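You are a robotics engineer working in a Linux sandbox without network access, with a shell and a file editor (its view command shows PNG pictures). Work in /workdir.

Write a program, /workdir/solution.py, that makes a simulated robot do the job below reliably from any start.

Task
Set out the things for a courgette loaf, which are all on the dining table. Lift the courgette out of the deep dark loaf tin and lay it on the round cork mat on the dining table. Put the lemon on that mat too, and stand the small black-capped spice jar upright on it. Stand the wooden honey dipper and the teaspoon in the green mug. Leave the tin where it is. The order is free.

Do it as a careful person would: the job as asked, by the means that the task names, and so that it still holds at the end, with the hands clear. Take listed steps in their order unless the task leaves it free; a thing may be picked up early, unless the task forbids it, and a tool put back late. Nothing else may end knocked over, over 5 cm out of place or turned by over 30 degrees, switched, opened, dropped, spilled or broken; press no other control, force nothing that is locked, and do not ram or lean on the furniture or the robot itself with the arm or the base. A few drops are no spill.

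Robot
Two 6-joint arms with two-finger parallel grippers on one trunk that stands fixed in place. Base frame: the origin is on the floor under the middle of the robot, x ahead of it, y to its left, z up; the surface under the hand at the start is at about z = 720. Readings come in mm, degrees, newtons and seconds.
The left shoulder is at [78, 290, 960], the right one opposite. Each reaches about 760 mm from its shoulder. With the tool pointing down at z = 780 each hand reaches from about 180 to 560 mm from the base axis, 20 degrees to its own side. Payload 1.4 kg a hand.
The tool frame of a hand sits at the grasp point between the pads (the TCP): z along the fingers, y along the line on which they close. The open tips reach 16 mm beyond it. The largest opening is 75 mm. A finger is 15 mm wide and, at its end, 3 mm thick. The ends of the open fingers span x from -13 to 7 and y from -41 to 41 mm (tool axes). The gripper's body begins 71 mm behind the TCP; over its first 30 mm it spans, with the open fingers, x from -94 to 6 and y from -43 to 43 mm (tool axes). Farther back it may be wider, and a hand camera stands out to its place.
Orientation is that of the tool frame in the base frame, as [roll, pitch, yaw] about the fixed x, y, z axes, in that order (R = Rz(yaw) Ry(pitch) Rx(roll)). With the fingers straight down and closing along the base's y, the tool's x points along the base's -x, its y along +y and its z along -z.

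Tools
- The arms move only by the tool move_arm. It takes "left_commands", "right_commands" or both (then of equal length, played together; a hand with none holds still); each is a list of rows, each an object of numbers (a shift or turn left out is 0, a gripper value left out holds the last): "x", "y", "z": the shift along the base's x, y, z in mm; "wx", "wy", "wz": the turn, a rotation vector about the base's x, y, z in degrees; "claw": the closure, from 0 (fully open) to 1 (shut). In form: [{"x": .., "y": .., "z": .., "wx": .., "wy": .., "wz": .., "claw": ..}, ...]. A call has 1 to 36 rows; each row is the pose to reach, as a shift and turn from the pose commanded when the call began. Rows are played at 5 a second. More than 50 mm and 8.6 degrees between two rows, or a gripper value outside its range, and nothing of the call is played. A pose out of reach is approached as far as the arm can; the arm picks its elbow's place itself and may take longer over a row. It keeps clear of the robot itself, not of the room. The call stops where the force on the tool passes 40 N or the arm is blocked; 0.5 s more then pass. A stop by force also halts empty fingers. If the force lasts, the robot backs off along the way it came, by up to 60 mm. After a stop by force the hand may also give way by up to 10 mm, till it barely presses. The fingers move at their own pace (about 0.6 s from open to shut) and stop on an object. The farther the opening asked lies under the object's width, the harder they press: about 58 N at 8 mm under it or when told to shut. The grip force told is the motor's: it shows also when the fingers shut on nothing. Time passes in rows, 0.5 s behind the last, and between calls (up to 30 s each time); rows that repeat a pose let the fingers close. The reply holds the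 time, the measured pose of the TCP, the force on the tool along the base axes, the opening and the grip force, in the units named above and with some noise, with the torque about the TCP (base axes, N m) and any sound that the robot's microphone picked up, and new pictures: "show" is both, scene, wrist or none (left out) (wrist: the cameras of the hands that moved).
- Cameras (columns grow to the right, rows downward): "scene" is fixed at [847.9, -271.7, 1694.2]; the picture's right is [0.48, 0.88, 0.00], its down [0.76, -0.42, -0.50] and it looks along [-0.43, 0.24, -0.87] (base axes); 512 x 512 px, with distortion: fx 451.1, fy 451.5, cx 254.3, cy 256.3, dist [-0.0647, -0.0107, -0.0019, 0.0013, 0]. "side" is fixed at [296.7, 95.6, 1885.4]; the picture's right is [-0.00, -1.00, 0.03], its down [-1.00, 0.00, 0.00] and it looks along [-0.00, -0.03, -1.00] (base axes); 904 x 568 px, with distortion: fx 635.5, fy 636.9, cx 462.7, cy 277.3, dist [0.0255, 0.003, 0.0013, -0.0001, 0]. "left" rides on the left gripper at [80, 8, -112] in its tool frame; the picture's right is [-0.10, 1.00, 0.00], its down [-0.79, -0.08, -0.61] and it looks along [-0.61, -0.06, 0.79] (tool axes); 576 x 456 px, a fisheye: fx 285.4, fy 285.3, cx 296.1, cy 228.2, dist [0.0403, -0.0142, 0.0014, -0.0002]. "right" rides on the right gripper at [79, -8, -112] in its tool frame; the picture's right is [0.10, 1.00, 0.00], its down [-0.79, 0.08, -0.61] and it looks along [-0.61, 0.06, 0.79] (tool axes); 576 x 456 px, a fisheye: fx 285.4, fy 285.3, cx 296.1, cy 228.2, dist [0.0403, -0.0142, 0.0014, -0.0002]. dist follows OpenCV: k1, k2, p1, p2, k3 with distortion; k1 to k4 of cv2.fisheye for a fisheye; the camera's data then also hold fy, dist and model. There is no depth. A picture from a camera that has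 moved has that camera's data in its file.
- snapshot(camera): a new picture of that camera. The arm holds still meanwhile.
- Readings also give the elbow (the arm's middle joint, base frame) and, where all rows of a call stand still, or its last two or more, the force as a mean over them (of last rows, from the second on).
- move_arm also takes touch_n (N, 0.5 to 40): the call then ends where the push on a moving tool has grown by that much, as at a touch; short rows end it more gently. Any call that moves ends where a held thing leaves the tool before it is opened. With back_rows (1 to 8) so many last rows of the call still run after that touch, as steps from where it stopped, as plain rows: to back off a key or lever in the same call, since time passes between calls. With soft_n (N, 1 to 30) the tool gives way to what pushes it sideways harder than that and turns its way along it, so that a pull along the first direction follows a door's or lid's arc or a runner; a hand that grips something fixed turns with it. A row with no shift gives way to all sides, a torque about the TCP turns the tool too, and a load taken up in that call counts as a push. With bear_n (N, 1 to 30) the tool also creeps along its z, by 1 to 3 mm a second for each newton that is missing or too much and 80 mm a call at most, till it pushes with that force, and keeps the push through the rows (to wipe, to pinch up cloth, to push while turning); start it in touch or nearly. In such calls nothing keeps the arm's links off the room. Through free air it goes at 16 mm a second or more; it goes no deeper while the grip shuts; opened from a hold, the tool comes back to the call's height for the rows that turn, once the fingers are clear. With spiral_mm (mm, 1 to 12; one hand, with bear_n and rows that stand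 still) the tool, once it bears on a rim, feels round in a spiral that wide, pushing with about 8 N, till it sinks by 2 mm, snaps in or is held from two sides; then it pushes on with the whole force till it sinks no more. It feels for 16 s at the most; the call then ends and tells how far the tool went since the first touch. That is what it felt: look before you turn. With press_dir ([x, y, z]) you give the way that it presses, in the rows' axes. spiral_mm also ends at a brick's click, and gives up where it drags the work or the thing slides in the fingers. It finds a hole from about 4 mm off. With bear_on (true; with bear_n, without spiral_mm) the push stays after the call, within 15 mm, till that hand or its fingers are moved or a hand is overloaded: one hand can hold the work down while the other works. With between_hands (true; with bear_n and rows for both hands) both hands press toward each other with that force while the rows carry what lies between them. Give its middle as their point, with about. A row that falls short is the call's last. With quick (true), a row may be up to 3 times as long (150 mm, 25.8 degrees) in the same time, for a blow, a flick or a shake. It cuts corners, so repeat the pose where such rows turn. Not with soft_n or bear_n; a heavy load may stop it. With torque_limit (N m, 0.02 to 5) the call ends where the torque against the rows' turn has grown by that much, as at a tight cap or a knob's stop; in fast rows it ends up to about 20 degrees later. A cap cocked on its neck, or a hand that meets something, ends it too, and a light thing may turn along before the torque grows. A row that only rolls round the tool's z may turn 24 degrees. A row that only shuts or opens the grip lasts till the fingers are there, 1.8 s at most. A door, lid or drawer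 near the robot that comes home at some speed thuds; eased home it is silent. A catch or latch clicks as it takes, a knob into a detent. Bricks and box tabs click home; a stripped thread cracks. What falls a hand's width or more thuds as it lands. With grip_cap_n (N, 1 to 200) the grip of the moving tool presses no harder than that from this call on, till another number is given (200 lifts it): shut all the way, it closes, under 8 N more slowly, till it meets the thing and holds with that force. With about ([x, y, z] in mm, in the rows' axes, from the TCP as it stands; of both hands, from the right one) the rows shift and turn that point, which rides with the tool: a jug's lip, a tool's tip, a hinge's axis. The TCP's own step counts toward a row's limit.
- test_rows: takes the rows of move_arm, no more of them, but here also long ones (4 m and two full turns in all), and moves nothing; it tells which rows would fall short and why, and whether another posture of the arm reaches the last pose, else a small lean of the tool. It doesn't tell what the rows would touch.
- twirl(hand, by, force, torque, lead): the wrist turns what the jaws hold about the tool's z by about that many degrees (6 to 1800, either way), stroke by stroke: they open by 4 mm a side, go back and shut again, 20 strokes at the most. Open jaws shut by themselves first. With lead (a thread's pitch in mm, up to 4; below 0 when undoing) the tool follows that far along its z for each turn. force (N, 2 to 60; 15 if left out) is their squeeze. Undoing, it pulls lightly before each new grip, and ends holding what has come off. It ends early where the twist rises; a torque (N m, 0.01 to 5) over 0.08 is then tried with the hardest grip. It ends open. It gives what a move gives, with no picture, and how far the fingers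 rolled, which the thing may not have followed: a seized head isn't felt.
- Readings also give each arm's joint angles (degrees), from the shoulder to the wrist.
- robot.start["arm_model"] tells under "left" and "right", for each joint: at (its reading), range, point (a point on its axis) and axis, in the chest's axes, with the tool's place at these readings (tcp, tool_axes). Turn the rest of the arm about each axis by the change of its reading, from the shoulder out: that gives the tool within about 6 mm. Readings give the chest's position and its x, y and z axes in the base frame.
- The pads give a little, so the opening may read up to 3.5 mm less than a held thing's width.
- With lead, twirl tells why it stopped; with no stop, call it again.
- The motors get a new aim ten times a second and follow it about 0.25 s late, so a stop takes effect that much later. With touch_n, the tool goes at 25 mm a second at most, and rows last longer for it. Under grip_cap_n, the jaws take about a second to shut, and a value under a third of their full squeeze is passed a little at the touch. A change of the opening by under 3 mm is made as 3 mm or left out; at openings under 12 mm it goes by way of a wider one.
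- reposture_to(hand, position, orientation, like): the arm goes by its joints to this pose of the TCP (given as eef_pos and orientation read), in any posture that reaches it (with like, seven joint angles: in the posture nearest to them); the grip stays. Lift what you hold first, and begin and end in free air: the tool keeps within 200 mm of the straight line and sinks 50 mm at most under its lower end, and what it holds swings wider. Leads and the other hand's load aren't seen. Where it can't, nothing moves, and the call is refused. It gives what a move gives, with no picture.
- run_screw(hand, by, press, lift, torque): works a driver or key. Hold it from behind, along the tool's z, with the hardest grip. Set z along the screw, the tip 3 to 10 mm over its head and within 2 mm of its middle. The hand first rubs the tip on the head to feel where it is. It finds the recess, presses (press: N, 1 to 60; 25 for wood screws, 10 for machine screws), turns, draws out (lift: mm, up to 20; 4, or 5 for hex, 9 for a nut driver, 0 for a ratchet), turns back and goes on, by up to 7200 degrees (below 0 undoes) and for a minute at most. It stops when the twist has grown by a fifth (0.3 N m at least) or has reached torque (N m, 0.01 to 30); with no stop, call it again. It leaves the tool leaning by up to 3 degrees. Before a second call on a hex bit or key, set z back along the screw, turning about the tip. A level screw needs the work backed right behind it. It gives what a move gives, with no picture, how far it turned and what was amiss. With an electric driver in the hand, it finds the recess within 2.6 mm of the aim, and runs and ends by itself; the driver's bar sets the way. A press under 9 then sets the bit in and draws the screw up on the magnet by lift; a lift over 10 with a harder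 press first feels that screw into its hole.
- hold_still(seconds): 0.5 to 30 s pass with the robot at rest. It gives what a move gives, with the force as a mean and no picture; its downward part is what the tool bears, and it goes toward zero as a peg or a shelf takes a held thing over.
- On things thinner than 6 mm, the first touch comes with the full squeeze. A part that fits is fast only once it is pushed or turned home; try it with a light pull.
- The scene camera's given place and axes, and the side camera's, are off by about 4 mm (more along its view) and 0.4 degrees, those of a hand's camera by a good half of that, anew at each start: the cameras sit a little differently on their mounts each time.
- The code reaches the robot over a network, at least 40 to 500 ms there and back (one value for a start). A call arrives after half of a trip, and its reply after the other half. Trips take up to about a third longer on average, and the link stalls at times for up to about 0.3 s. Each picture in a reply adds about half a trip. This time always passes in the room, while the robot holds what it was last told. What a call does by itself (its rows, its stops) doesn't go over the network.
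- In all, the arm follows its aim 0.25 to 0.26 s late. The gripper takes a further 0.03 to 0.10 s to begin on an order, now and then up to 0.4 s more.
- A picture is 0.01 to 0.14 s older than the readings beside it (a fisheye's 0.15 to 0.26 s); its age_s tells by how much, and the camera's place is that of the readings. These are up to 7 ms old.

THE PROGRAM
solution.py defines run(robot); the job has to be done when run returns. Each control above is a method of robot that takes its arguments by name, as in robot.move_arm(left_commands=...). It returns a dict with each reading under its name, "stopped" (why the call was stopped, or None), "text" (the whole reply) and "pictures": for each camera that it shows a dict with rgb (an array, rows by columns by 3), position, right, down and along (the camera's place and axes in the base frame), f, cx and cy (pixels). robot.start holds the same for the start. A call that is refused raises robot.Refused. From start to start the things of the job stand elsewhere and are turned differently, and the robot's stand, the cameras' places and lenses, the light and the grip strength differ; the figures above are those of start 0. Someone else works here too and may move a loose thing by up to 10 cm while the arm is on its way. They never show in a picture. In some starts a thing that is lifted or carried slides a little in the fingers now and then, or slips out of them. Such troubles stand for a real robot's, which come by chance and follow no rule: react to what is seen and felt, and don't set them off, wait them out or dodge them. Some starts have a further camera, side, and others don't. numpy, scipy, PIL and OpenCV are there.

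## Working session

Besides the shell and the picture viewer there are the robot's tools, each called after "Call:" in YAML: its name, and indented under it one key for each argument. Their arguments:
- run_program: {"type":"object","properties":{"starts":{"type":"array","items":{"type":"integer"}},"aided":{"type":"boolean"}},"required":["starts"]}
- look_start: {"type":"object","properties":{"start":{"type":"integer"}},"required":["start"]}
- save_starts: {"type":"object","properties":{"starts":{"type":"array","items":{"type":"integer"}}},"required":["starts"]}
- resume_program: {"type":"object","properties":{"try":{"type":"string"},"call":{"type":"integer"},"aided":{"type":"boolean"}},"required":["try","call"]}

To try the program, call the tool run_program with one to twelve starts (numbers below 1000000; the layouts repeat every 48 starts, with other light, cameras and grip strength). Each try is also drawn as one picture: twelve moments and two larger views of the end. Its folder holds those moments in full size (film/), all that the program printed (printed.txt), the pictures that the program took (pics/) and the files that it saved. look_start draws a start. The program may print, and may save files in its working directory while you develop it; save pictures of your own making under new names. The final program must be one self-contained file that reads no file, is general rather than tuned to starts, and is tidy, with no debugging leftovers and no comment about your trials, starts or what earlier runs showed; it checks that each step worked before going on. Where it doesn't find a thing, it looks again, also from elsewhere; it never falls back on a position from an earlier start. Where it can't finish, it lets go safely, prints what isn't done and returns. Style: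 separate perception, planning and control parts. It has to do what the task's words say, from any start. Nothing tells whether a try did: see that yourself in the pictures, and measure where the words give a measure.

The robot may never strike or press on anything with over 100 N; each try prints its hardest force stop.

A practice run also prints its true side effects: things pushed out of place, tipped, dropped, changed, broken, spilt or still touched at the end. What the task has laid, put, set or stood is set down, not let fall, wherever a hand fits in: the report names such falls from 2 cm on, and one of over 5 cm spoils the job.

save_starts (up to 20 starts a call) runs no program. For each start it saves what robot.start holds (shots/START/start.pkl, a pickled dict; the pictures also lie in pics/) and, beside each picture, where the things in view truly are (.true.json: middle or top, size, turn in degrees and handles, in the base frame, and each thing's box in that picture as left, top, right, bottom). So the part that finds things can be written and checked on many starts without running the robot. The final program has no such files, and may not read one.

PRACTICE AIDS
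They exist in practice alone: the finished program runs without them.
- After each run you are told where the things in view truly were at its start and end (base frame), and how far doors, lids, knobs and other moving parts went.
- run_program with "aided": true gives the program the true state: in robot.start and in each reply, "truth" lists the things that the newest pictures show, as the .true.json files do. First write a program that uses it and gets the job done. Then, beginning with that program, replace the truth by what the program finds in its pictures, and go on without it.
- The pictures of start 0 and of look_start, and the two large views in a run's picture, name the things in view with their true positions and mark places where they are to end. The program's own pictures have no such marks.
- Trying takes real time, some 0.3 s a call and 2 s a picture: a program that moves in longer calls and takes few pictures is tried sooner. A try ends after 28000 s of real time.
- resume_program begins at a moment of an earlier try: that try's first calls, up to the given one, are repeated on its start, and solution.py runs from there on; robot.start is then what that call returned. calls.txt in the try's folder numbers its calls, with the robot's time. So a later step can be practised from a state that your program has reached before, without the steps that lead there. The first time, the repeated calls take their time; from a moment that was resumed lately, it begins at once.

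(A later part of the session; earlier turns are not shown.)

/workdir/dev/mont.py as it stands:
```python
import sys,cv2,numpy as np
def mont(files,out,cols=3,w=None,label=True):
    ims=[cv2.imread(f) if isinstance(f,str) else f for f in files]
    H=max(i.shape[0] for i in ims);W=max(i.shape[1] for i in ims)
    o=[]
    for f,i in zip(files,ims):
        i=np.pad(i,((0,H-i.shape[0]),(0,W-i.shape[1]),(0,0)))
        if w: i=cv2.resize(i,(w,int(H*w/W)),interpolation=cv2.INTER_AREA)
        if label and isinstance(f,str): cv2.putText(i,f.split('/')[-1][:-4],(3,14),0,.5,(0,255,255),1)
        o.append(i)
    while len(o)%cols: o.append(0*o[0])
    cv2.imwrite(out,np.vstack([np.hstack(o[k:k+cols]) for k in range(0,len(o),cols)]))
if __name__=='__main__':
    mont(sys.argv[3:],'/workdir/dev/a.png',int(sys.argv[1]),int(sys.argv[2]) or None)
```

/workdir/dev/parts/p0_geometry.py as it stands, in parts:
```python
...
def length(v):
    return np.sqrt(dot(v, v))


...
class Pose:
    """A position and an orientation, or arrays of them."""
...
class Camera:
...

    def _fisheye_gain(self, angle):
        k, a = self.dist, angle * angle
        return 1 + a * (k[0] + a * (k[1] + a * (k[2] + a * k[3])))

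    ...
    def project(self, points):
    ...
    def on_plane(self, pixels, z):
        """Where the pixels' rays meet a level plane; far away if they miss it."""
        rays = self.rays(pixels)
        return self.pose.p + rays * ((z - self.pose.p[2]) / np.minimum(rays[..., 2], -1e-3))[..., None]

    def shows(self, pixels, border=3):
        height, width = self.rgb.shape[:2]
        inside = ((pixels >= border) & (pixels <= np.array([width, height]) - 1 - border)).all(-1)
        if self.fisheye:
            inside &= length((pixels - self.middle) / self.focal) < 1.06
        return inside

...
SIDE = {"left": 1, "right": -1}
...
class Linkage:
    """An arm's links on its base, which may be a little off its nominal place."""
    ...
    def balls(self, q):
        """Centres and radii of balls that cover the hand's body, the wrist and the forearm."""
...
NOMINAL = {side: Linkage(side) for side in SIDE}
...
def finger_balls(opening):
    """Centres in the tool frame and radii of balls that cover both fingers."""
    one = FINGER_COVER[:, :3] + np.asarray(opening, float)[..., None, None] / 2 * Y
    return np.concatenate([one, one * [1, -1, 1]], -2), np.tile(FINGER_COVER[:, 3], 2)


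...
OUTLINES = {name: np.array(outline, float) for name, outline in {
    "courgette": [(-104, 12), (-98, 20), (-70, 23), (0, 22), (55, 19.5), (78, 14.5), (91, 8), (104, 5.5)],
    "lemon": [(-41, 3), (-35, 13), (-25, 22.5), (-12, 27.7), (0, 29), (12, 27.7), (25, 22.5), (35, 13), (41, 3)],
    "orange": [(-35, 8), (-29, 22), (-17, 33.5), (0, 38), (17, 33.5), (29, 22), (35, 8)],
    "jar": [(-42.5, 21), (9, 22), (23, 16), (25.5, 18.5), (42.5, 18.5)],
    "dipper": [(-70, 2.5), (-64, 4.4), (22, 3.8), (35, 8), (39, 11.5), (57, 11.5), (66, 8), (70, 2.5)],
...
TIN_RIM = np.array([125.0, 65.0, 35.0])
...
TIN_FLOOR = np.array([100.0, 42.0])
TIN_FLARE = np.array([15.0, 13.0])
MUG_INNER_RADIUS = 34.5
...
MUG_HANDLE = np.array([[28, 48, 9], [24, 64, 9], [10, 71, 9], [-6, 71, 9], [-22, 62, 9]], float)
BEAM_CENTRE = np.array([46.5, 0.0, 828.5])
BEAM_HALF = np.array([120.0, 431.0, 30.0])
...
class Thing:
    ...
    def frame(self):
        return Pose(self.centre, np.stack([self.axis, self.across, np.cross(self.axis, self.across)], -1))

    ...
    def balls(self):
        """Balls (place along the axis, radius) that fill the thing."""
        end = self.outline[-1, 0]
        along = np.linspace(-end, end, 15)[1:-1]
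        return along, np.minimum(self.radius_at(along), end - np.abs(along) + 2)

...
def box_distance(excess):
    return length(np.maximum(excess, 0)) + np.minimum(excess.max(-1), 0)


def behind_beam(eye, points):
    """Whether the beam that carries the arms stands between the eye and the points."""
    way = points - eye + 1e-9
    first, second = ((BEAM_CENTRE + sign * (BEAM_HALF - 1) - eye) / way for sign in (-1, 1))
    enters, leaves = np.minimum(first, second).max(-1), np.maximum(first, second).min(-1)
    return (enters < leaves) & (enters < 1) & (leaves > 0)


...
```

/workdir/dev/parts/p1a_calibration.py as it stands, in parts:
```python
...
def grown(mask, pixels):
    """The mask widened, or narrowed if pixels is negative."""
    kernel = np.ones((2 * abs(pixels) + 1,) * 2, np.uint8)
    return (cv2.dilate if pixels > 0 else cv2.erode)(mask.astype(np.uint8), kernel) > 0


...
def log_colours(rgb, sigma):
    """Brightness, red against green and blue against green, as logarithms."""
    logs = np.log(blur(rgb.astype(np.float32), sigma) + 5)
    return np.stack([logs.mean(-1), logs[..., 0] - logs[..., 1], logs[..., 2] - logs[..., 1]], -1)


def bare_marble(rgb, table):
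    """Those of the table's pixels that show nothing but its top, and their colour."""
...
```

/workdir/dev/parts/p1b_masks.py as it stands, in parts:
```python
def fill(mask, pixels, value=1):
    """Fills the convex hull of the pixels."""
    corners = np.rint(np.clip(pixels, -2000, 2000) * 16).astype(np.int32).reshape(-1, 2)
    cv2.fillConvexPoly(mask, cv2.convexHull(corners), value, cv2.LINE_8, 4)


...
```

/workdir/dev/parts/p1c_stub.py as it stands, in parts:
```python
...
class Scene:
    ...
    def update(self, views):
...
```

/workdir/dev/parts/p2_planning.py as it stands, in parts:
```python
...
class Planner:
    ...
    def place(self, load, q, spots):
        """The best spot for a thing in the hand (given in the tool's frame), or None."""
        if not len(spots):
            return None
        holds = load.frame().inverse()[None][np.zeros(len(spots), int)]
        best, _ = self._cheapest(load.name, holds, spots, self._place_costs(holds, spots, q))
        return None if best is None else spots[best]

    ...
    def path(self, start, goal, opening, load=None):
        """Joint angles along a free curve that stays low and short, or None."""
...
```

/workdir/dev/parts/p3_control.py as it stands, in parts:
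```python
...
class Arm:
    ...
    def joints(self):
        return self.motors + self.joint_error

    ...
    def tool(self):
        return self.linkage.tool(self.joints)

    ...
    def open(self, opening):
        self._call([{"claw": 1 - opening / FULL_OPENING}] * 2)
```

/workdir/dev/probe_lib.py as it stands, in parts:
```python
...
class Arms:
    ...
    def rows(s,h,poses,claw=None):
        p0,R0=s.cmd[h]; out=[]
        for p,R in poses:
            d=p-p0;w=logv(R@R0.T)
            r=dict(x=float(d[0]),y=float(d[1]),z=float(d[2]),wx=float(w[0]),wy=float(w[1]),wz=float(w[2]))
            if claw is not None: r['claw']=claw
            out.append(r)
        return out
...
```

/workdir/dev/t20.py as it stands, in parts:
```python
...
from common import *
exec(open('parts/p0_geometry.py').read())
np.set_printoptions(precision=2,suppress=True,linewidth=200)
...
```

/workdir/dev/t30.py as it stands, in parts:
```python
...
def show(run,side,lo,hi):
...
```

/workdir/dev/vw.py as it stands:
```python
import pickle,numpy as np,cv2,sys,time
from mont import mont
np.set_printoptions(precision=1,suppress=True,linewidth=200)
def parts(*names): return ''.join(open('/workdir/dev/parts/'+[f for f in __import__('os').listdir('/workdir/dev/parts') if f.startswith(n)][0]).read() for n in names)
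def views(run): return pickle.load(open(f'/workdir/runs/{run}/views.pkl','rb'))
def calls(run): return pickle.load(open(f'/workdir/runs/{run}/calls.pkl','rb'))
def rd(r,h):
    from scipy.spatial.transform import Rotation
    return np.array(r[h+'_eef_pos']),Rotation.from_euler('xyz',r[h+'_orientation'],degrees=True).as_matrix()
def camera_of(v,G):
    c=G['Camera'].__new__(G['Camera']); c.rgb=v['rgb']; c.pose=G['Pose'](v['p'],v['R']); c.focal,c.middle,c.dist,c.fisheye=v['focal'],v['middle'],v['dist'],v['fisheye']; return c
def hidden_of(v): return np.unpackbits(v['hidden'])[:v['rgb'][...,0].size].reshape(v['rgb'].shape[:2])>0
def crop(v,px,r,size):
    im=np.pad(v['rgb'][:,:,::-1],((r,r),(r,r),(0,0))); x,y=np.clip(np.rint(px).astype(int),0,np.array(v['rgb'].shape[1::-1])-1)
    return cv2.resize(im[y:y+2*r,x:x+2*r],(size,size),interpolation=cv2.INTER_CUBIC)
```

```bash
cd /workdir/dev; cat > t32.py <<'E'
from vw import *
import glob,os
exec(parts('p0'))
out=[]
for d in sorted(glob.glob('../runs/01[012]_*')):
    run=os.path.basename(d); st,C=calls(run); last={s:rd(st,s)[0] for s in SIDE}
    for i,(k,a,r) in enumerate(C):
        if k!='move_arm': continue
        for side in SIDE:
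            if side+'_commands' in a:
                p,R=rd(r,side); q=NOMINAL[side].joints(Pose(p,R)); w=a[side+'_commands'][-1]; d=np.array([w.get(k,0) for k in 'xyz'])
                c,rad=NOMINAL[side].balls(q); fc,fr=finger_balls(r[side+'_gripper_width']); c=np.vstack([c,Pose(p,R).place(fc)]); rad=np.append(rad,fr)
                g=box_distance(np.abs(c-BEAM_CENTRE)-BEAM_HALF)-rad
                out.append((g.min(),run,i+1,side,int(g.argmin()),c[g.argmin()],'bear_n' in a,length(p-last[side]-d),q)); last[side]=p
out.sort(key=lambda o:o[0])
seen={}
for o in out[:400]:
    key=(o[1],o[3],o[4]); seen[key]=seen.get(key,0)+1
    if seen[key]<=2 or o[7]>16 and seen[key]<9: print('%.1f'%o[0],*o[1:7],'short %.0f'%o[7])
E
python3 t32.py | head -70
```

```text
-3.4 012_start19 198 left 9 [180.1 -90.2 819.5] False short 4
-3.4 012_start19 131 left 9 [180.1 -80.6 837.3] True short 18
-3.1 012_start19 129 left 9 [180.4 -79.4 855.1] False short 26
-3.1 012_start19 130 left 9 [180.4 -79.4 855.1] False short 26
-3.0 012_start19 127 left 9 [180.5 -79.6 855.2] False short 26
-0.2 012_start19 173 left 71 [178.8 -77.  845.1] False short 33
-0.0 012_start19 171 left 71 [179.  -76.1 854.7] False short 4
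0.7 012_start3 198 left 9 [184.2   2.3 839.6] False short 1
0.9 010_start2 48 right 48 [179.9  20.  858.6] False short 7
0.9 010_start2 46 right 48 [179.9  20.  858.7] False short 7
1.1 012_start3 197 left 9 [184.6   2.1 840. ] False short 12
1.3 011_start15 42 right 48 [180.3  57.  847.8] False short 7
1.7 012_start3 191 left 71 [180.7  -3.5 835. ] False short 21
1.8 012_start3 192 left 71 [180.8  -3.7 834.6] False short 20
1.9 011_start18 51 right 43 [177.4 -29.1 813.9] False short 5
2.1 011_start6 105 left 2 [185.6 204.2 828.4] True short 8
2.4 012_start3 189 left 71 [181.4  -3.5 837.9] False short 23
2.4 012_start3 190 left 71 [181.4  -3.5 837.9] False short 23
2.5 012_start3 188 left 71 [181.5  -3.4 837.9] False short 23
2.8 012_start3 187 left 71 [181.8  -3.9 839.5] False short 30
3.0 011_start21 49 right 35 [173.6  -0.4 797.8] False short 2
3.0 011_start21 48 right 35 [173.7  -0.3 798.2] False short 3
3.6 011_start15 43 right 48 [182.6  61.5 849.5] False short 2
4.7 011_start6 103 left 2 [188.2 204.2 834.8] False short 2
5.4 011_start18 53 right 37 [175.8 -36.7 796.5] False short 6
6.2 011_start18 50 right 43 [181.7 -28.3 818.7] False short 13
6.7 010_start1 44 right 18 [170.7 -68.5 883.8] False short 10
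7.9 011_start18 46 right 29 [175.8 -38.9 796.5] False short 2
7.9 010_start1 48 right 18 [171.5 -68.6 885. ] False short 1
8.1 012_start19 60 left 6 [191.  -81.7 792.9] False short 4
8.4 012_start19 61 left 6 [190.3 -81.3 789.7] True short 3
8.5 011_start21 45 right 27 [175.9 -34.2 795. ] False short 3
8.5 011_start19 113 left 9 [ 192.  -113.4  818.6] True short 7
8.8 011_start19 100 left 9 [ 192.3 -124.8  797.3] True short 8
9.2 011_start20 46 right 66 [184.7 -14.5 803.7] False short 1
9.5 011_start21 51 right 37 [179.7 -32.4 794.8] False short 3
9.6 011_start18 56 right 27 [176.3 -42.8 793.1] False short 4
10.0 011_start15 40 right 44 [185.3 -27.2 871. ] False short 11
11.0 011_start18 47 right 29 [179.1 -38.5 796.8] False short 4
11.1 011_start18 48 right 27 [177.3 -37.8 792.1] False short 7
11.1 010_start11 99 left 9 [194.6 -11.2 826.8] False short 2
11.5 010_start11 97 left 9 [195.  -13.6 852.8] False short 5
14.3 011_start19 106 left 71 [ 193.2 -121.2  861. ] False short 5
14.5 011_start6 101 left 43 [190.  198.1 813.6] False short 2
15.1 010_start9 47 right 54 [182.8 -18.9 793.1] False short 11
15.7 010_start8 46 right 48 [194.7  90.6 841.3] False short 8
16.0 010_start9 40 right 54 [183.2 -34.3 791.7] False short 1
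16.1 010_start11 95 left 71 [194.2 -14.1 865.8] False short 5
16.2 010_start8 45 right 48 [195.2  90.9 842.6] False short 3
16.3 011_start21 106 left 44 [195.3 188.9 808.3] False short 0
16.6 010_start9 44 right 63 [187.9 -36.3 790.9] False short 7
17.0 011_start20 44 right 54 [184.8  -4.  793.8] False short 1
17.6 011_start6 57 right 18 [ 161.7 -136.8  895.1] False short 3
17.9 012_start16 172 left 9 [201.4  49.  843.6] False short 5
18.1 011_start20 94 left 44 [197.1 266.2 797.3] False short 6
18.1 012_start16 183 left 9 [201.6  47.5 849.7] False short 11
18.3 011_start20 48 right 66 [193.8  -9.4 799.3] False short 2
18.6 011_start21 53 right 26 [186.5 -24.5 797.2] False short 4
18.6 011_start17 51 right 18 [ 168.9 -107.6  896. ] False short 0
18.6 011_start17 49 right 18 [ 169.  -107.6  896.1] False short 1
18.8 011_start20 96 left 2 [202.3 277.4 805.9] True short 8
19.1 011_start20 97 left 2 [202.6 278.2 832.2] False short 7
19.4 011_start20 49 right 54 [186.9   5.9 792.1] False short 11
19.4 011_start6 55 right 18 [ 162.8 -135.9  896.9] False short 2
20.1 010_start9 92 left 11 [203.6 301.4 798.2] False short 8
20.5 011_start20 91 left 44 [199.5 277.9 817.7] False short 1
20.7 010_start9 42 right 52 [185.9 -28.3 787.2] False short 4
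21.5 011_start21 109 left 2 [205.  196.7 847.3] False short 7
22.2 012_start13 139 left 0 [205.7  30.2 850.5] False short 6
22.4 011_start21 108 left 2 [205.9 197.9 819. ] True short 7
```

```bash
cd /workdir/dev; cat > t33.py <<'E'
from vw import *
import glob,os
exec(parts('p0'))
N={'courgette':'courgette','lemon':'lemon','jar of cinnamon':'jar','honey dipper':'dipper','teaspoon':'spoon'}
for d in sorted(glob.glob('../runs/01[01]_*'),key=lambda d:int(d.split('start')[1])):
    run=os.path.basename(d); V=views(run); st,C=calls(run); mat0=np.array([t for t in st['truth'] if 'mat' in t['name']][0]['centre'][:2])
    res={}
    for i,v in enumerate(V):
        for s,a in v['arms'].items():
            if a['load'] and v['name']==s:
                n=a['load']['name']; tool=Linkage(s,a['base']).tool(a['q'])
                for t in v['truth']:
                    if N.get(t['name'])==n:
                        c=(np.array(t['centre'])+np.append(v['mat']-mat0,0)-tool.p)@tool.R
                        ax=tool.R@a['load']['axis']; el=np.degrees(np.arcsin(abs(ax[2])))
                        res.setdefault(n,[]).append((c[[0,2]],(t['tilt']-(90-el)) if n=='jar' else t['tilt']-el))
    print(run[9:].rjust(2),' | '.join(n[:3]+' '+' '.join('%.0f,%.0f/%.0f'%(*(c-r[0][0]),a) for c,a in r[1:]) for n,r in res.items()))
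E
python3 t33.py
```

```text
 1 cou -0,-0/-0 -1,0/1 -2,0/2 | lem 0,2/7 -1,1/7 -1,1/8 | jar 0,1/0 -1,3/0 -1,2/-0 | spo 5,3/3 | dip -0,2/-2 2,3/9
 2 cou 0,-1/-0 -0,-0/1 -0,-1/1 | lem 0,1/4 0,1/4 0,-0/4 | jar 0,1/0 0,2/0 -0,1/-1 | spo -1,1/11 -0,-1/2 -1,1/1 | dip -0,2/-2 1,2/4 2,-4/-3
 3 cou 1,-0/-1 | lem 0,-1/1 | jar 0,-0/0 | spo 0,-1/22 -0,-2/21
 4 cou -1,-0/1 -1,-0/-1 -1,-1/1 | lem -0,0/0 -2,0/2 -0,1/1 | jar 1,1/-0 -0,2/0 0,2/-0 | spo -1,2/4 -3,-1/1 -2,-3/1 | dip -1,2/-4 3,3/4
 5 cou -2,0/1 -1,-2/-0 -1,-3/-0 | lem 0,1/-0 1,-1/1 1,-2/1 | jar -1,1/0 0,1/-0 -1,-0/-0 | spo -0,2/12 6,1/-1 3,-2/-3 | dip -1,2/-3 2,4/4 2,2/2
 6 cou 2,-1/-0 | lem -1,-1/1 | jar 1,-0/0 | spo 1,4/34 2,3/31 | dip -1,3/3 -1,4/3
 8 cou -3,-2/1 -1,-3/2 -2,-4/1 | lem -0,1/-0 0,2/0 1,1/-0 | jar -0,1/-1 0,1/-0 -1,0/0 | spo -1,1/2 -1,-1/1 -0,-2/1 | dip -1,0/-2 -3,1/7 -2,1/6
 9 cou -0,1/-1 -0,-0/-0 -0,-1/-0 | lem -0,1/2 -2,0/4 -3,-0/3 | jar 0,1/1 -0,1/1 -0,0/-1 | spo -0,1/2 2,2/5 1,2/4 | dip -1,1/-1 -3,2/5 -3,1/5
11 cou -6,-1/-0 -1,-5/1 -3,-7/2 | lem 1,0/-0 1,-1/0 1,-0/-0 | jar -1,1/-1 -1,0/-1 -2,0/0 | spo -1,0/88 1,-0/25 2,-1/24 | dip 1,1/-1 -3,4/7
12 cou -1,-1/3 1,-3/0 -0,-2/3 | lem -1,0/1 -1,-0/2 -1,-1/2 | jar 1,1/0 -0,3/0 -2,3/-0
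13 cou -3,5/6 | lem -1,-0/1 | jar -1,2/0 | dip -1,2/4 -1,3/3
14 cou 1,-2/-0 | lem -1,-2/1 | jar 1,0/0 | spo 0,-1/0 0,-1/0 | dip -1,-1/4 -2,-0/4
15 cou 0,-1/-0 | lem 0,0/4 | jar -1,1/0 | spo -3,1/21 -3,2/21 | dip 1,0/4 1,1/4
16 cou 0,-2/2 | lem 1,-1/2 | jar -1,3/-0 | spo 1,0/0 1,0/0 | dip -1,-1/4 -1,1/4 -1,-2/1 -1,-3/-1 -1,1/2
17 cou -0,4/3 | lem -1,-0/1 | jar 1,1/0 | spo -2,1/7 -3,2/7 | dip 0,0/3 0,0/3
18 cou 1,-2/0 | lem 1,1/7 | jar 1,0/0 | spo -3,2/27 -3,3/26 | dip -1,0/7 -2,1/7
19 cou 2,1/0 | lem -1,-0/1 | jar 5,3/-1 | spo -0,-1/20 -0,-1/19 | dip 2,-0/3 2,-0/4
20 cou -1,-3/-1 | lem 1,0/3 | jar -0,-0/1 | spo 4,-3/3 4,-2/2 | dip -0,-4/4 -2,-2/3
21 cou 2,-1/-0 | lem 1,-0/14 | jar -0,1/0 | spo 0,2/20 -1,2/22 | dip -1,-1/10 -2,1/10
22 cou -3,-4/-0 | lem 1,-0/1 | jar -5,1/-0 | spo -0,-1/1 -0,-2/1 | dip 0,2/7 -0,1/8
```

```bash
cd /workdir/dev; cat > data.py <<'E'
"""Labelled views for perception work."""
from vw import *
import glob,os
NAMES={'courgette':'courgette','round place mat':'mat','lemon':'lemon','jar of cinnamon':'jar','honey dipper':'dipper','stoneware mug':'mug','teaspoon':'spoon','loaf tin':'tin','orange':'orange'}
RUNS=sorted([os.path.basename(d) for d in glob.glob('/workdir/runs/01[01]_*')],key=lambda d:int(d.split('start')[1]))
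def labelled(run,G):
    """views with v['true'] = {name: Thing} for things at rest on a level surface, v['other'] = names held or in mug"""
    V=views(run); st,C=calls(run); known={NAMES[t['name']]:t for t in st['truth']}; mat0=np.array(known['mat']['centre'][:2])
    heading,standing,lying=G['heading'],G['standing'],G['lying']
    for v in V:
        known.update({NAMES[t['name']]:t for t in v['truth']}); shift=np.append(v['mat']-mat0,0)
        held=[a['load']['name'] for a in v['arms'].values() if a['load']]; v['true']={}; v['other']={}; v['listed']=[NAMES[t['name']] for t in v['truth']]; v['held']=held
        for n,t in known.items():
            c=np.array(t['centre'])+shift; z=720 if t['foot_top_z'][0]<722 else 724 if n=='courgette' and c[1]>-60 else 726
            if n in held or n in('spoon','dipper') and t['foot_top_z'][1]>770 or c[2]<700: v['other'][n]=(c,t)
            elif n=='mug': v['true'][n]=standing(n,c-19.5*heading(t['yaw']),t['yaw'])
            elif n in('mat','orange') or n=='jar' and t['tilt']<20: v['true'][n]=standing(n,c,0.0,z)
            else: v['true'][n]=lying(n,c,t['yaw'],z)
        v['true'].setdefault('tin',lying('tin',v['true']['mat'].centre[:2]+[-140,340],-90.))
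        v['true'].setdefault('orange',standing('orange',v['true']['tin'].centre[:2]+[330,-60]))
        v['cam']=camera_of(v,G); v['hid']=hidden_of(v)
    return V
E
cat > t34.py <<'E'
from data import *
exec(parts('p0'))
rng=np.random.default_rng(1); rows={n:[] for n in ('spoon','jar','mug','tin')}
for run in RUNS:
    V=labelled(run,globals())
    for n in rows:
        c=[v for v in V if n in v['true'] and n in v['listed'] and v['cam'].shows(v['cam'].project(v['true'][n].centre),20) and (v['name']=='scene' or length(v['p']-v['true'][n].centre)<400)]
        for v in [c[k] for k in rng.choice(len(c),2 if n=='spoon' else 1,replace=False)]:
            th=v['true'][n]; r=int(v['focal'][0]*th.size*1.15/length(th.centre-v['p']))
            rows[n].append(crop(v,v['cam'].project(th.centre),r,190))
mont(sum(rows.values(),[]),'a.png',10)
E
python3 t34.py
```

```text
(no output)
```

View /workdir/dev/a.png

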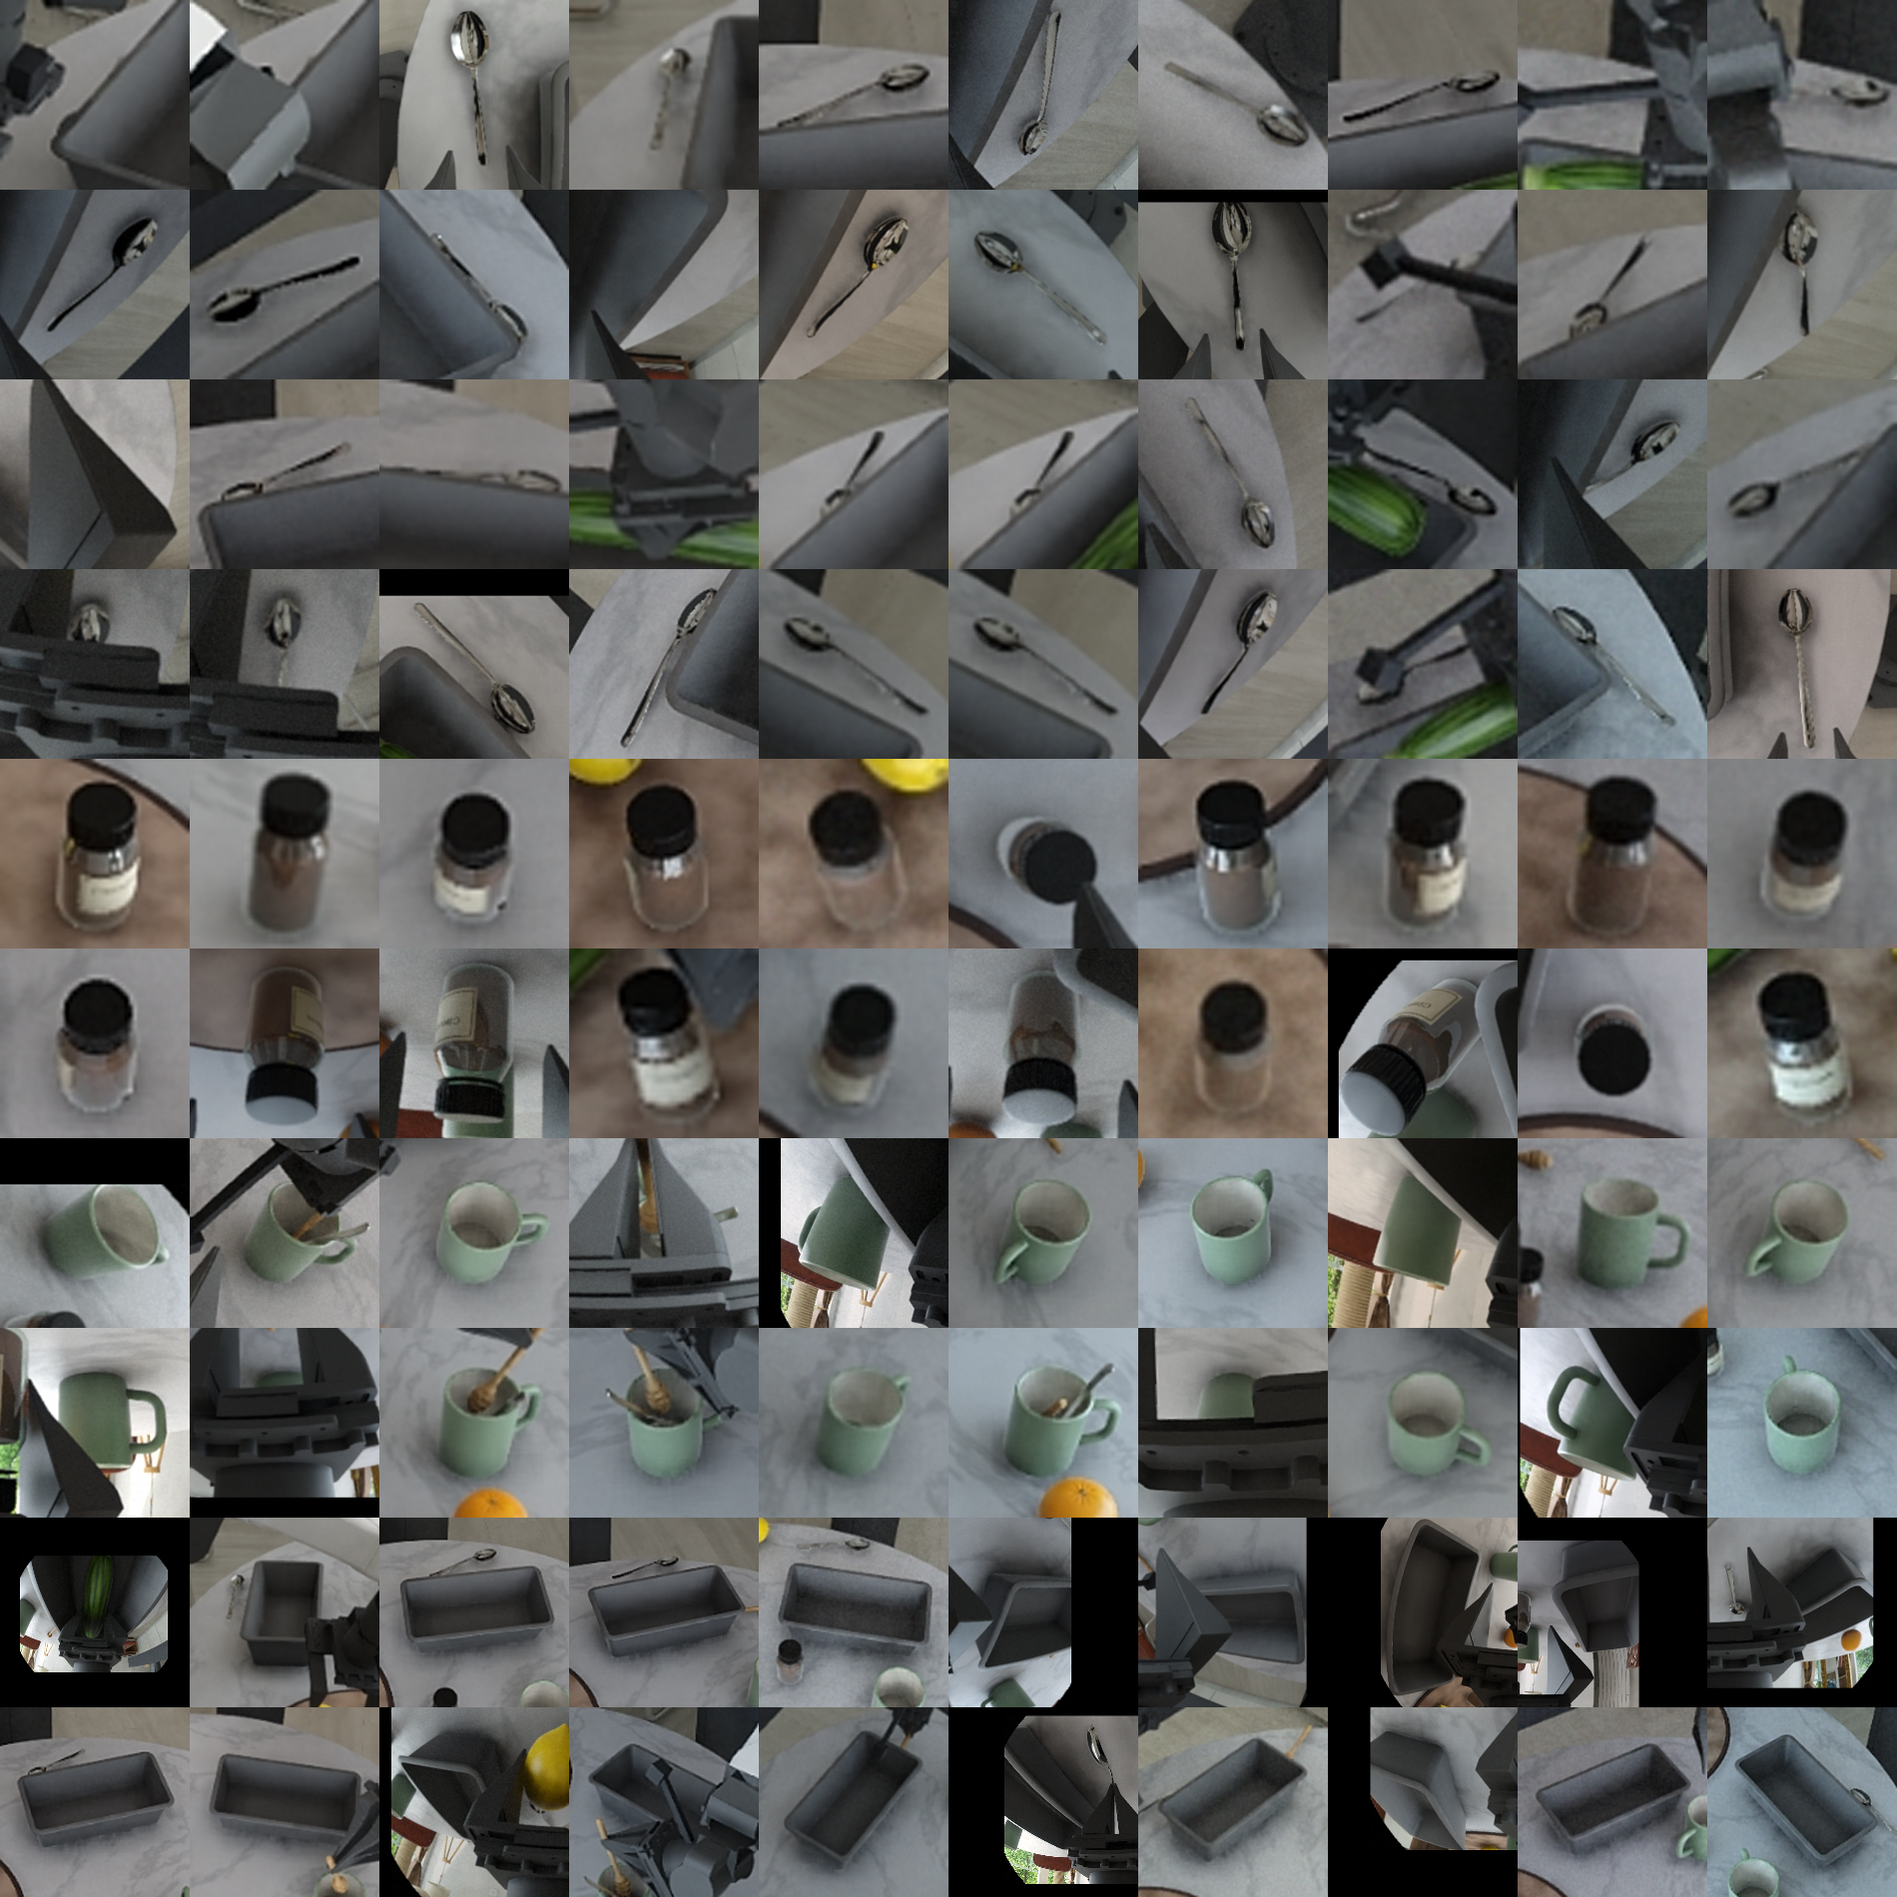

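```bash
cd /workdir/dev
python3 - <<'E'
p='parts/p0_geometry.py'; s=open(p).read()
s=s.replace('''    def _fisheye_gain(self''','''    def window(self, centre, size, scale):
        """A square part of the picture, magnified, and the function that cuts it from a like image."""
        shift = (size - 1) / 2 - scale * centre
        warp = np.column_stack([scale * np.eye(2), shift])
        part = copy.copy(self)
        part.rgb = cv2.warpAffine(cv2.GaussianBlur(self.rgb, (0, 0), 0.4 / min(scale, 1)), warp, (size, size),
                                  borderMode=cv2.BORDER_REPLICATE)
        part.focal, part.middle = scale * self.focal, scale * self.middle + shift
        return part, lambda mask: cv2.warpAffine(mask.astype(np.float32), warp, (size, size)) > 0.99

    def _fisheye_gain(self''')
open(p,'w').write(s)
E
cat > parts/p1c_things.py <<'E'


# ----------------------------------------------------------------------------
# Perception: the things
# ----------------------------------------------------------------------------

# What a part of a thing shows: its telling colour, something else, or its hollow.
COLOURED, RIM, PLAIN, HOLLOW = 1, 2, 3, 4


def _pieces(name):
    """A thing as convex pieces (what each shows, its corners) in the order of painting."""
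    ring = heading(np.arange(16) * 22.5)[:, [2, 0, 1]]
    if name == "tin":
        def slices(*levels):
            cuts = np.array([-1, -0.92, -0.3, 0.3, 0.92, 1])
            rounded = np.where(np.abs(cuts) == 1, 0.85, 1.0)
            sections = [[(cut * x, side * width * y, z) for x, y, z in levels for side in (-1, 1)]
                        for cut, width in zip(cuts, rounded)]
            return [np.vstack(pair) for pair in zip(sections, sections[1:])]
        floor, top = TIN_FLOOR + 2, TIN_FLOOR + TIN_FLARE
        return ([(COLOURED, piece) for piece in slices((*floor, -TIN_RIM[2]), (*top + 2, TIN_RIM[2]))]
                + [(RIM, piece) for piece in slices(TIN_RIM, TIN_RIM - 4 * Z)]
                + [(HOLLOW, piece) for piece in slices((*top, TIN_RIM[2]))])
    rings = [along * X + radius * ring for along, radius in OUTLINES[name]]
    if name == "spoon":
        rings = [points * [1, 1, 0.3] + np.interp(points[0, 0], [-70, -48, 20, 47], [-3, -5, 4, 0]) * Z
                 for points in rings]
    pieces = [(COLOURED, np.vstack(pair)) for pair in zip(rings, rings[1:])]
    if name == "jar":
        pieces = [(PLAIN, points) for _, points in pieces[:-1]] + pieces[-1:]
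    if name == "mug":
        knots = np.array([(28, 36, 0), *MUG_HANDLE * [1, 1, 0], (-22, 36, 0)])
        knobs = knots[:, None] + 5.5 * np.vstack([np.eye(3), -np.eye(3)])
        pieces += [(COLOURED, np.vstack(pair)) for pair in zip(knobs, knobs[1:])]
        pieces += [(HOLLOW, OUTLINES[name][-1, 0] * X + MUG_INNER_RADIUS * ring)]
    return pieces


PIECES = {name: _pieces(name) for name in [*OUTLINES, "tin"]}
CORNERS = {name: np.vstack([points for _, points in pieces]) for name, pieces in PIECES.items()}


def paint(thing, project, shape):
    """A picture of what the thing's parts show."""
    image, pixels = np.zeros(shape[:2], np.uint8), project(thing.frame().place(CORNERS[thing.name]))
    for part, points in PIECES[thing.name]:
        fill(image, pixels[:len(points)], part)
        pixels = pixels[len(points):]
    return image
E
cat > t35.py <<'E'
from data import *
exec(parts('p0','p1a','p1b','p1c_th'))
np.set_printoptions(precision=2)
rng=np.random.default_rng(0); S={}; ims=[]
for run in RUNS:
    V=labelled(run,globals()); W={}
    for i,v in enumerate(V):
        if i>6 and rng.random()>0.3: continue
        cam=v['cam']; P=cam.on_plane(cam.pixels(),720); known=cam.shows(cam.pixels())&~v['hid']
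        table=(length(P[...,:2]-v['table'][:2])<v['table'][2]-8)&~behind_beam(cam.pose.p,P); mat=length(P[...,:2]-v['mat'])<190
        bare,white=bare_marble(cam.rgb,table&~mat&known); W.setdefault(v['name'],[]).append(np.append(white,bare.sum()/1000))
        if bare.sum()<3000 or v['other']: continue
        col=log_colours(cam.rgb,1.0)-white; M={n:paint(t,cam.project,known.shape) for n,t in v['true'].items() if n!='mat'}
        def add(k,m):
            p=col[m&known]
            if len(p)>15: S.setdefault(k,[]).append(p[rng.choice(len(p),100)])
        anyt=grown(sum(m>0 for m in M.values())>0,4)
        add('marble',table&~mat&~anyt); add('cork',(length(P[...,:2]-v['mat'])<160)&~anyt); add('off',~grown(table,5)&~anyt)
        add('near',table&~mat&~grown(sum(m>0 for m in M.values())>0,2)&grown(anyt,4))
        for n,m in M.items():
            oth=sum(((k>0)&~((k==4)&(o=='tin')&(n=='courgette'))) for o,k in M.items() if o!=n)>0
            for lab in np.unique(m)[1:]: add(n+str(lab),grown(m==lab,-1)&~grown(oth,2))
        if i in(0,1,2,5,15) and run in RUNS[3:6]:
            im=cam.rgb[:,:,::-1].copy()
            for m in M.values(): im[cv2.morphologyEx(m,cv2.MORPH_GRADIENT,np.ones((2,2),np.uint8))>0]=(0,0,255)
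            ims.append(im)
    if run in RUNS[:3]:
        for k,w in W.items(): print(run,k,np.array(w).T[:,:12])
for k in sorted(S):
    p=np.vstack(S[k]); q=np.percentile(p,[3,15,50,85,97],axis=0)
    print(k.ljust(11),'L',q[:,0],'a',q[:,1],'b',q[:,2])
pickle.dump(S,open('colours.pkl','wb')); mont(ims[:12],'a.png',4,500)
E
python3 t35.py
```

```text
010_start1 scene [[ 5.23  5.22  5.22  5.22  5.22  5.22  5.22  5.22]
 [-0.01 -0.01 -0.01 -0.01 -0.01 -0.01 -0.01 -0.01]
 [ 0.01  0.01  0.01  0.01  0.01  0.01  0.01  0.01]
 [85.72 80.95 82.23 81.95 83.18 87.51 85.74 87.8 ]]
010_start1 left [[ 5.07  4.97  4.9   4.95  5.05  5.3   4.96]
 [-0.07 -0.06 -0.06 -0.06 -0.06 -0.06 -0.06]
 [ 0.06  0.04  0.05  0.05  0.05  0.05  0.05]
 [92.17 34.48 54.45 57.66 86.57 83.38 62.86]]
010_start1 right [[ 5.17  5.11  4.97  4.92  5.24  5.29  5.23]
 [-0.02 -0.02 -0.02 -0.03 -0.02 -0.02 -0.02]
 [ 0.02  0.01  0.01  0.01  0.01  0.01  0.01]
 [67.34 42.84 53.56 49.23 32.48 72.17 88.42]]
010_start2 scene [[ 5.16  5.18  5.16  5.16]
 [-0.01 -0.01 -0.01 -0.01]
 [ 0.    0.    0.    0.  ]
 [68.14 58.61 64.97 70.93]]
010_start2 left [[ 5.35  5.14  5.54]
 [-0.02 -0.01 -0.01]
 [-0.01 -0.02 -0.  ]
 [98.12 34.25 45.78]]
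010_start2 right [[ 5.12  5.01  4.99  4.82  4.58  5.12  5.36  5.14]
 [ 0.01  0.02  0.01  0.01 -0.01  0.01  0.01  0.01]
 [-0.   -0.01 -0.01 -0.01  0.01 -0.   -0.   -0.01]
 [76.27 47.99 56.63 52.5  77.72 89.68 21.38 43.7 ]]
011_start3 scene [[ 5.15  5.16  5.15  5.15  5.15  5.16  5.15  5.15]
 [-0.01 -0.01 -0.01 -0.01 -0.01 -0.01 -0.01 -0.01]
 [ 0.02  0.02  0.02  0.02  0.02  0.02  0.02  0.02]
 [91.67 91.31 91.42 92.33 92.79 93.81 90.9  94.65]]
011_start3 left [[  5.17   4.91   5.01   4.79   5.41   5.14]
 [ -0.02  -0.01  -0.01   0.    -0.01  -0.02]
 [  0.01   0.     0.    -0.01  -0.     0.01]
 [ 94.77  44.34  25.5   46.3   14.69 117.85]]
011_start3 right [[ 5.22  5.17  5.03  4.87  5.17  5.13  5.09  5.16]
 [-0.05 -0.05 -0.04 -0.05 -0.05 -0.04 -0.04 -0.04]
 [ 0.05  0.05  0.04  0.04  0.05  0.04  0.05  0.05]
 [64.32 75.65 43.67 46.44 34.42 70.29 38.34 40.67]]
cork        L [-0.81 -0.56 -0.37 -0.19 -0.01] a [0.1  0.14 0.16 0.19 0.22] b [-0.2  -0.16 -0.13 -0.1  -0.06]
courgette1  L [-2.13 -1.74 -1.3  -0.89 -0.4 ] a [-0.37 -0.33 -0.29 -0.19 -0.05] b [-1.06 -0.92 -0.75 -0.49 -0.15]
dipper1     L [-0.96 -0.64 -0.38 -0.16  0.14] a [0.07 0.13 0.18 0.23 0.28] b [-0.45 -0.38 -0.27 -0.18 -0.08]
jar1        L [-2.42 -2.1  -1.7  -1.05  0.13] a [-0.15 -0.06 -0.01  0.05  0.13] b [-0.16 -0.08 -0.02  0.03  0.09]
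jar3        L [-1.36 -1.03 -0.64 -0.27  0.06] a [-0.03  0.    0.06  0.15  0.23] b [-0.22 -0.16 -0.07 -0.02 -0.  ]
lemon1      L [-1.2  -0.86 -0.5  -0.21  0.08] a [0.07 0.11 0.15 0.2  0.23] b [-2.56 -2.03 -1.58 -0.85 -0.26]
marble      L [-0.51 -0.22 -0.03  0.15  0.67] a [-0.01 -0.01  0.    0.01  0.03] b [-0.03 -0.01 -0.    0.01  0.02]
mug1        L [-1.17 -0.9  -0.57 -0.21  0.12] a [-0.19 -0.16 -0.13 -0.07 -0.03] b [-0.24 -0.2  -0.16 -0.09 -0.04]
mug4        L [-1.03 -0.68 -0.36 -0.06  0.19] a [-0.07  0.01  0.03  0.05  0.06] b [-0.18 -0.14 -0.12 -0.09 -0.07]
near        L [-1.06 -0.52 -0.18  0.08  0.57] a [-0.02 -0.01  0.01  0.03  0.05] b [-0.07 -0.03 -0.01  0.01  0.02]
off         L [-1.64 -1.33 -0.5  -0.06  0.53] a [-0.12 -0.03  0.03  0.06  0.59] b [-0.33 -0.14 -0.09  0.01  0.06]
orange1     L [-1.23 -0.98 -0.67 -0.21  0.11] a [0.18 0.3  0.43 0.5  0.55] b [-1.82 -1.51 -0.98 -0.51 -0.21]
spoon1      L [-1.8  -1.13 -0.55 -0.24  0.05] a [-0.02  0.01  0.03  0.05  0.06] b [-0.12 -0.09 -0.06 -0.03  0.01]
tin1        L [-1.74 -1.41 -1.   -0.7  -0.45] a [-0.05 -0.04 -0.01  0.01  0.03] b [-0.04 -0.02  0.01  0.03  0.04]
tin2        L [-1.4  -0.95 -0.67 -0.4   0.05] a [-0.03 -0.02  0.    0.02  0.04] b [-0.06 -0.03 -0.01  0.01  0.02]
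tin4        L [-2.21 -1.93 -1.49 -0.87 -0.5 ] a [-0.05 -0.03  0.    0.03  0.06] b [-0.14 -0.09 -0.03  0.02  0.04]
```

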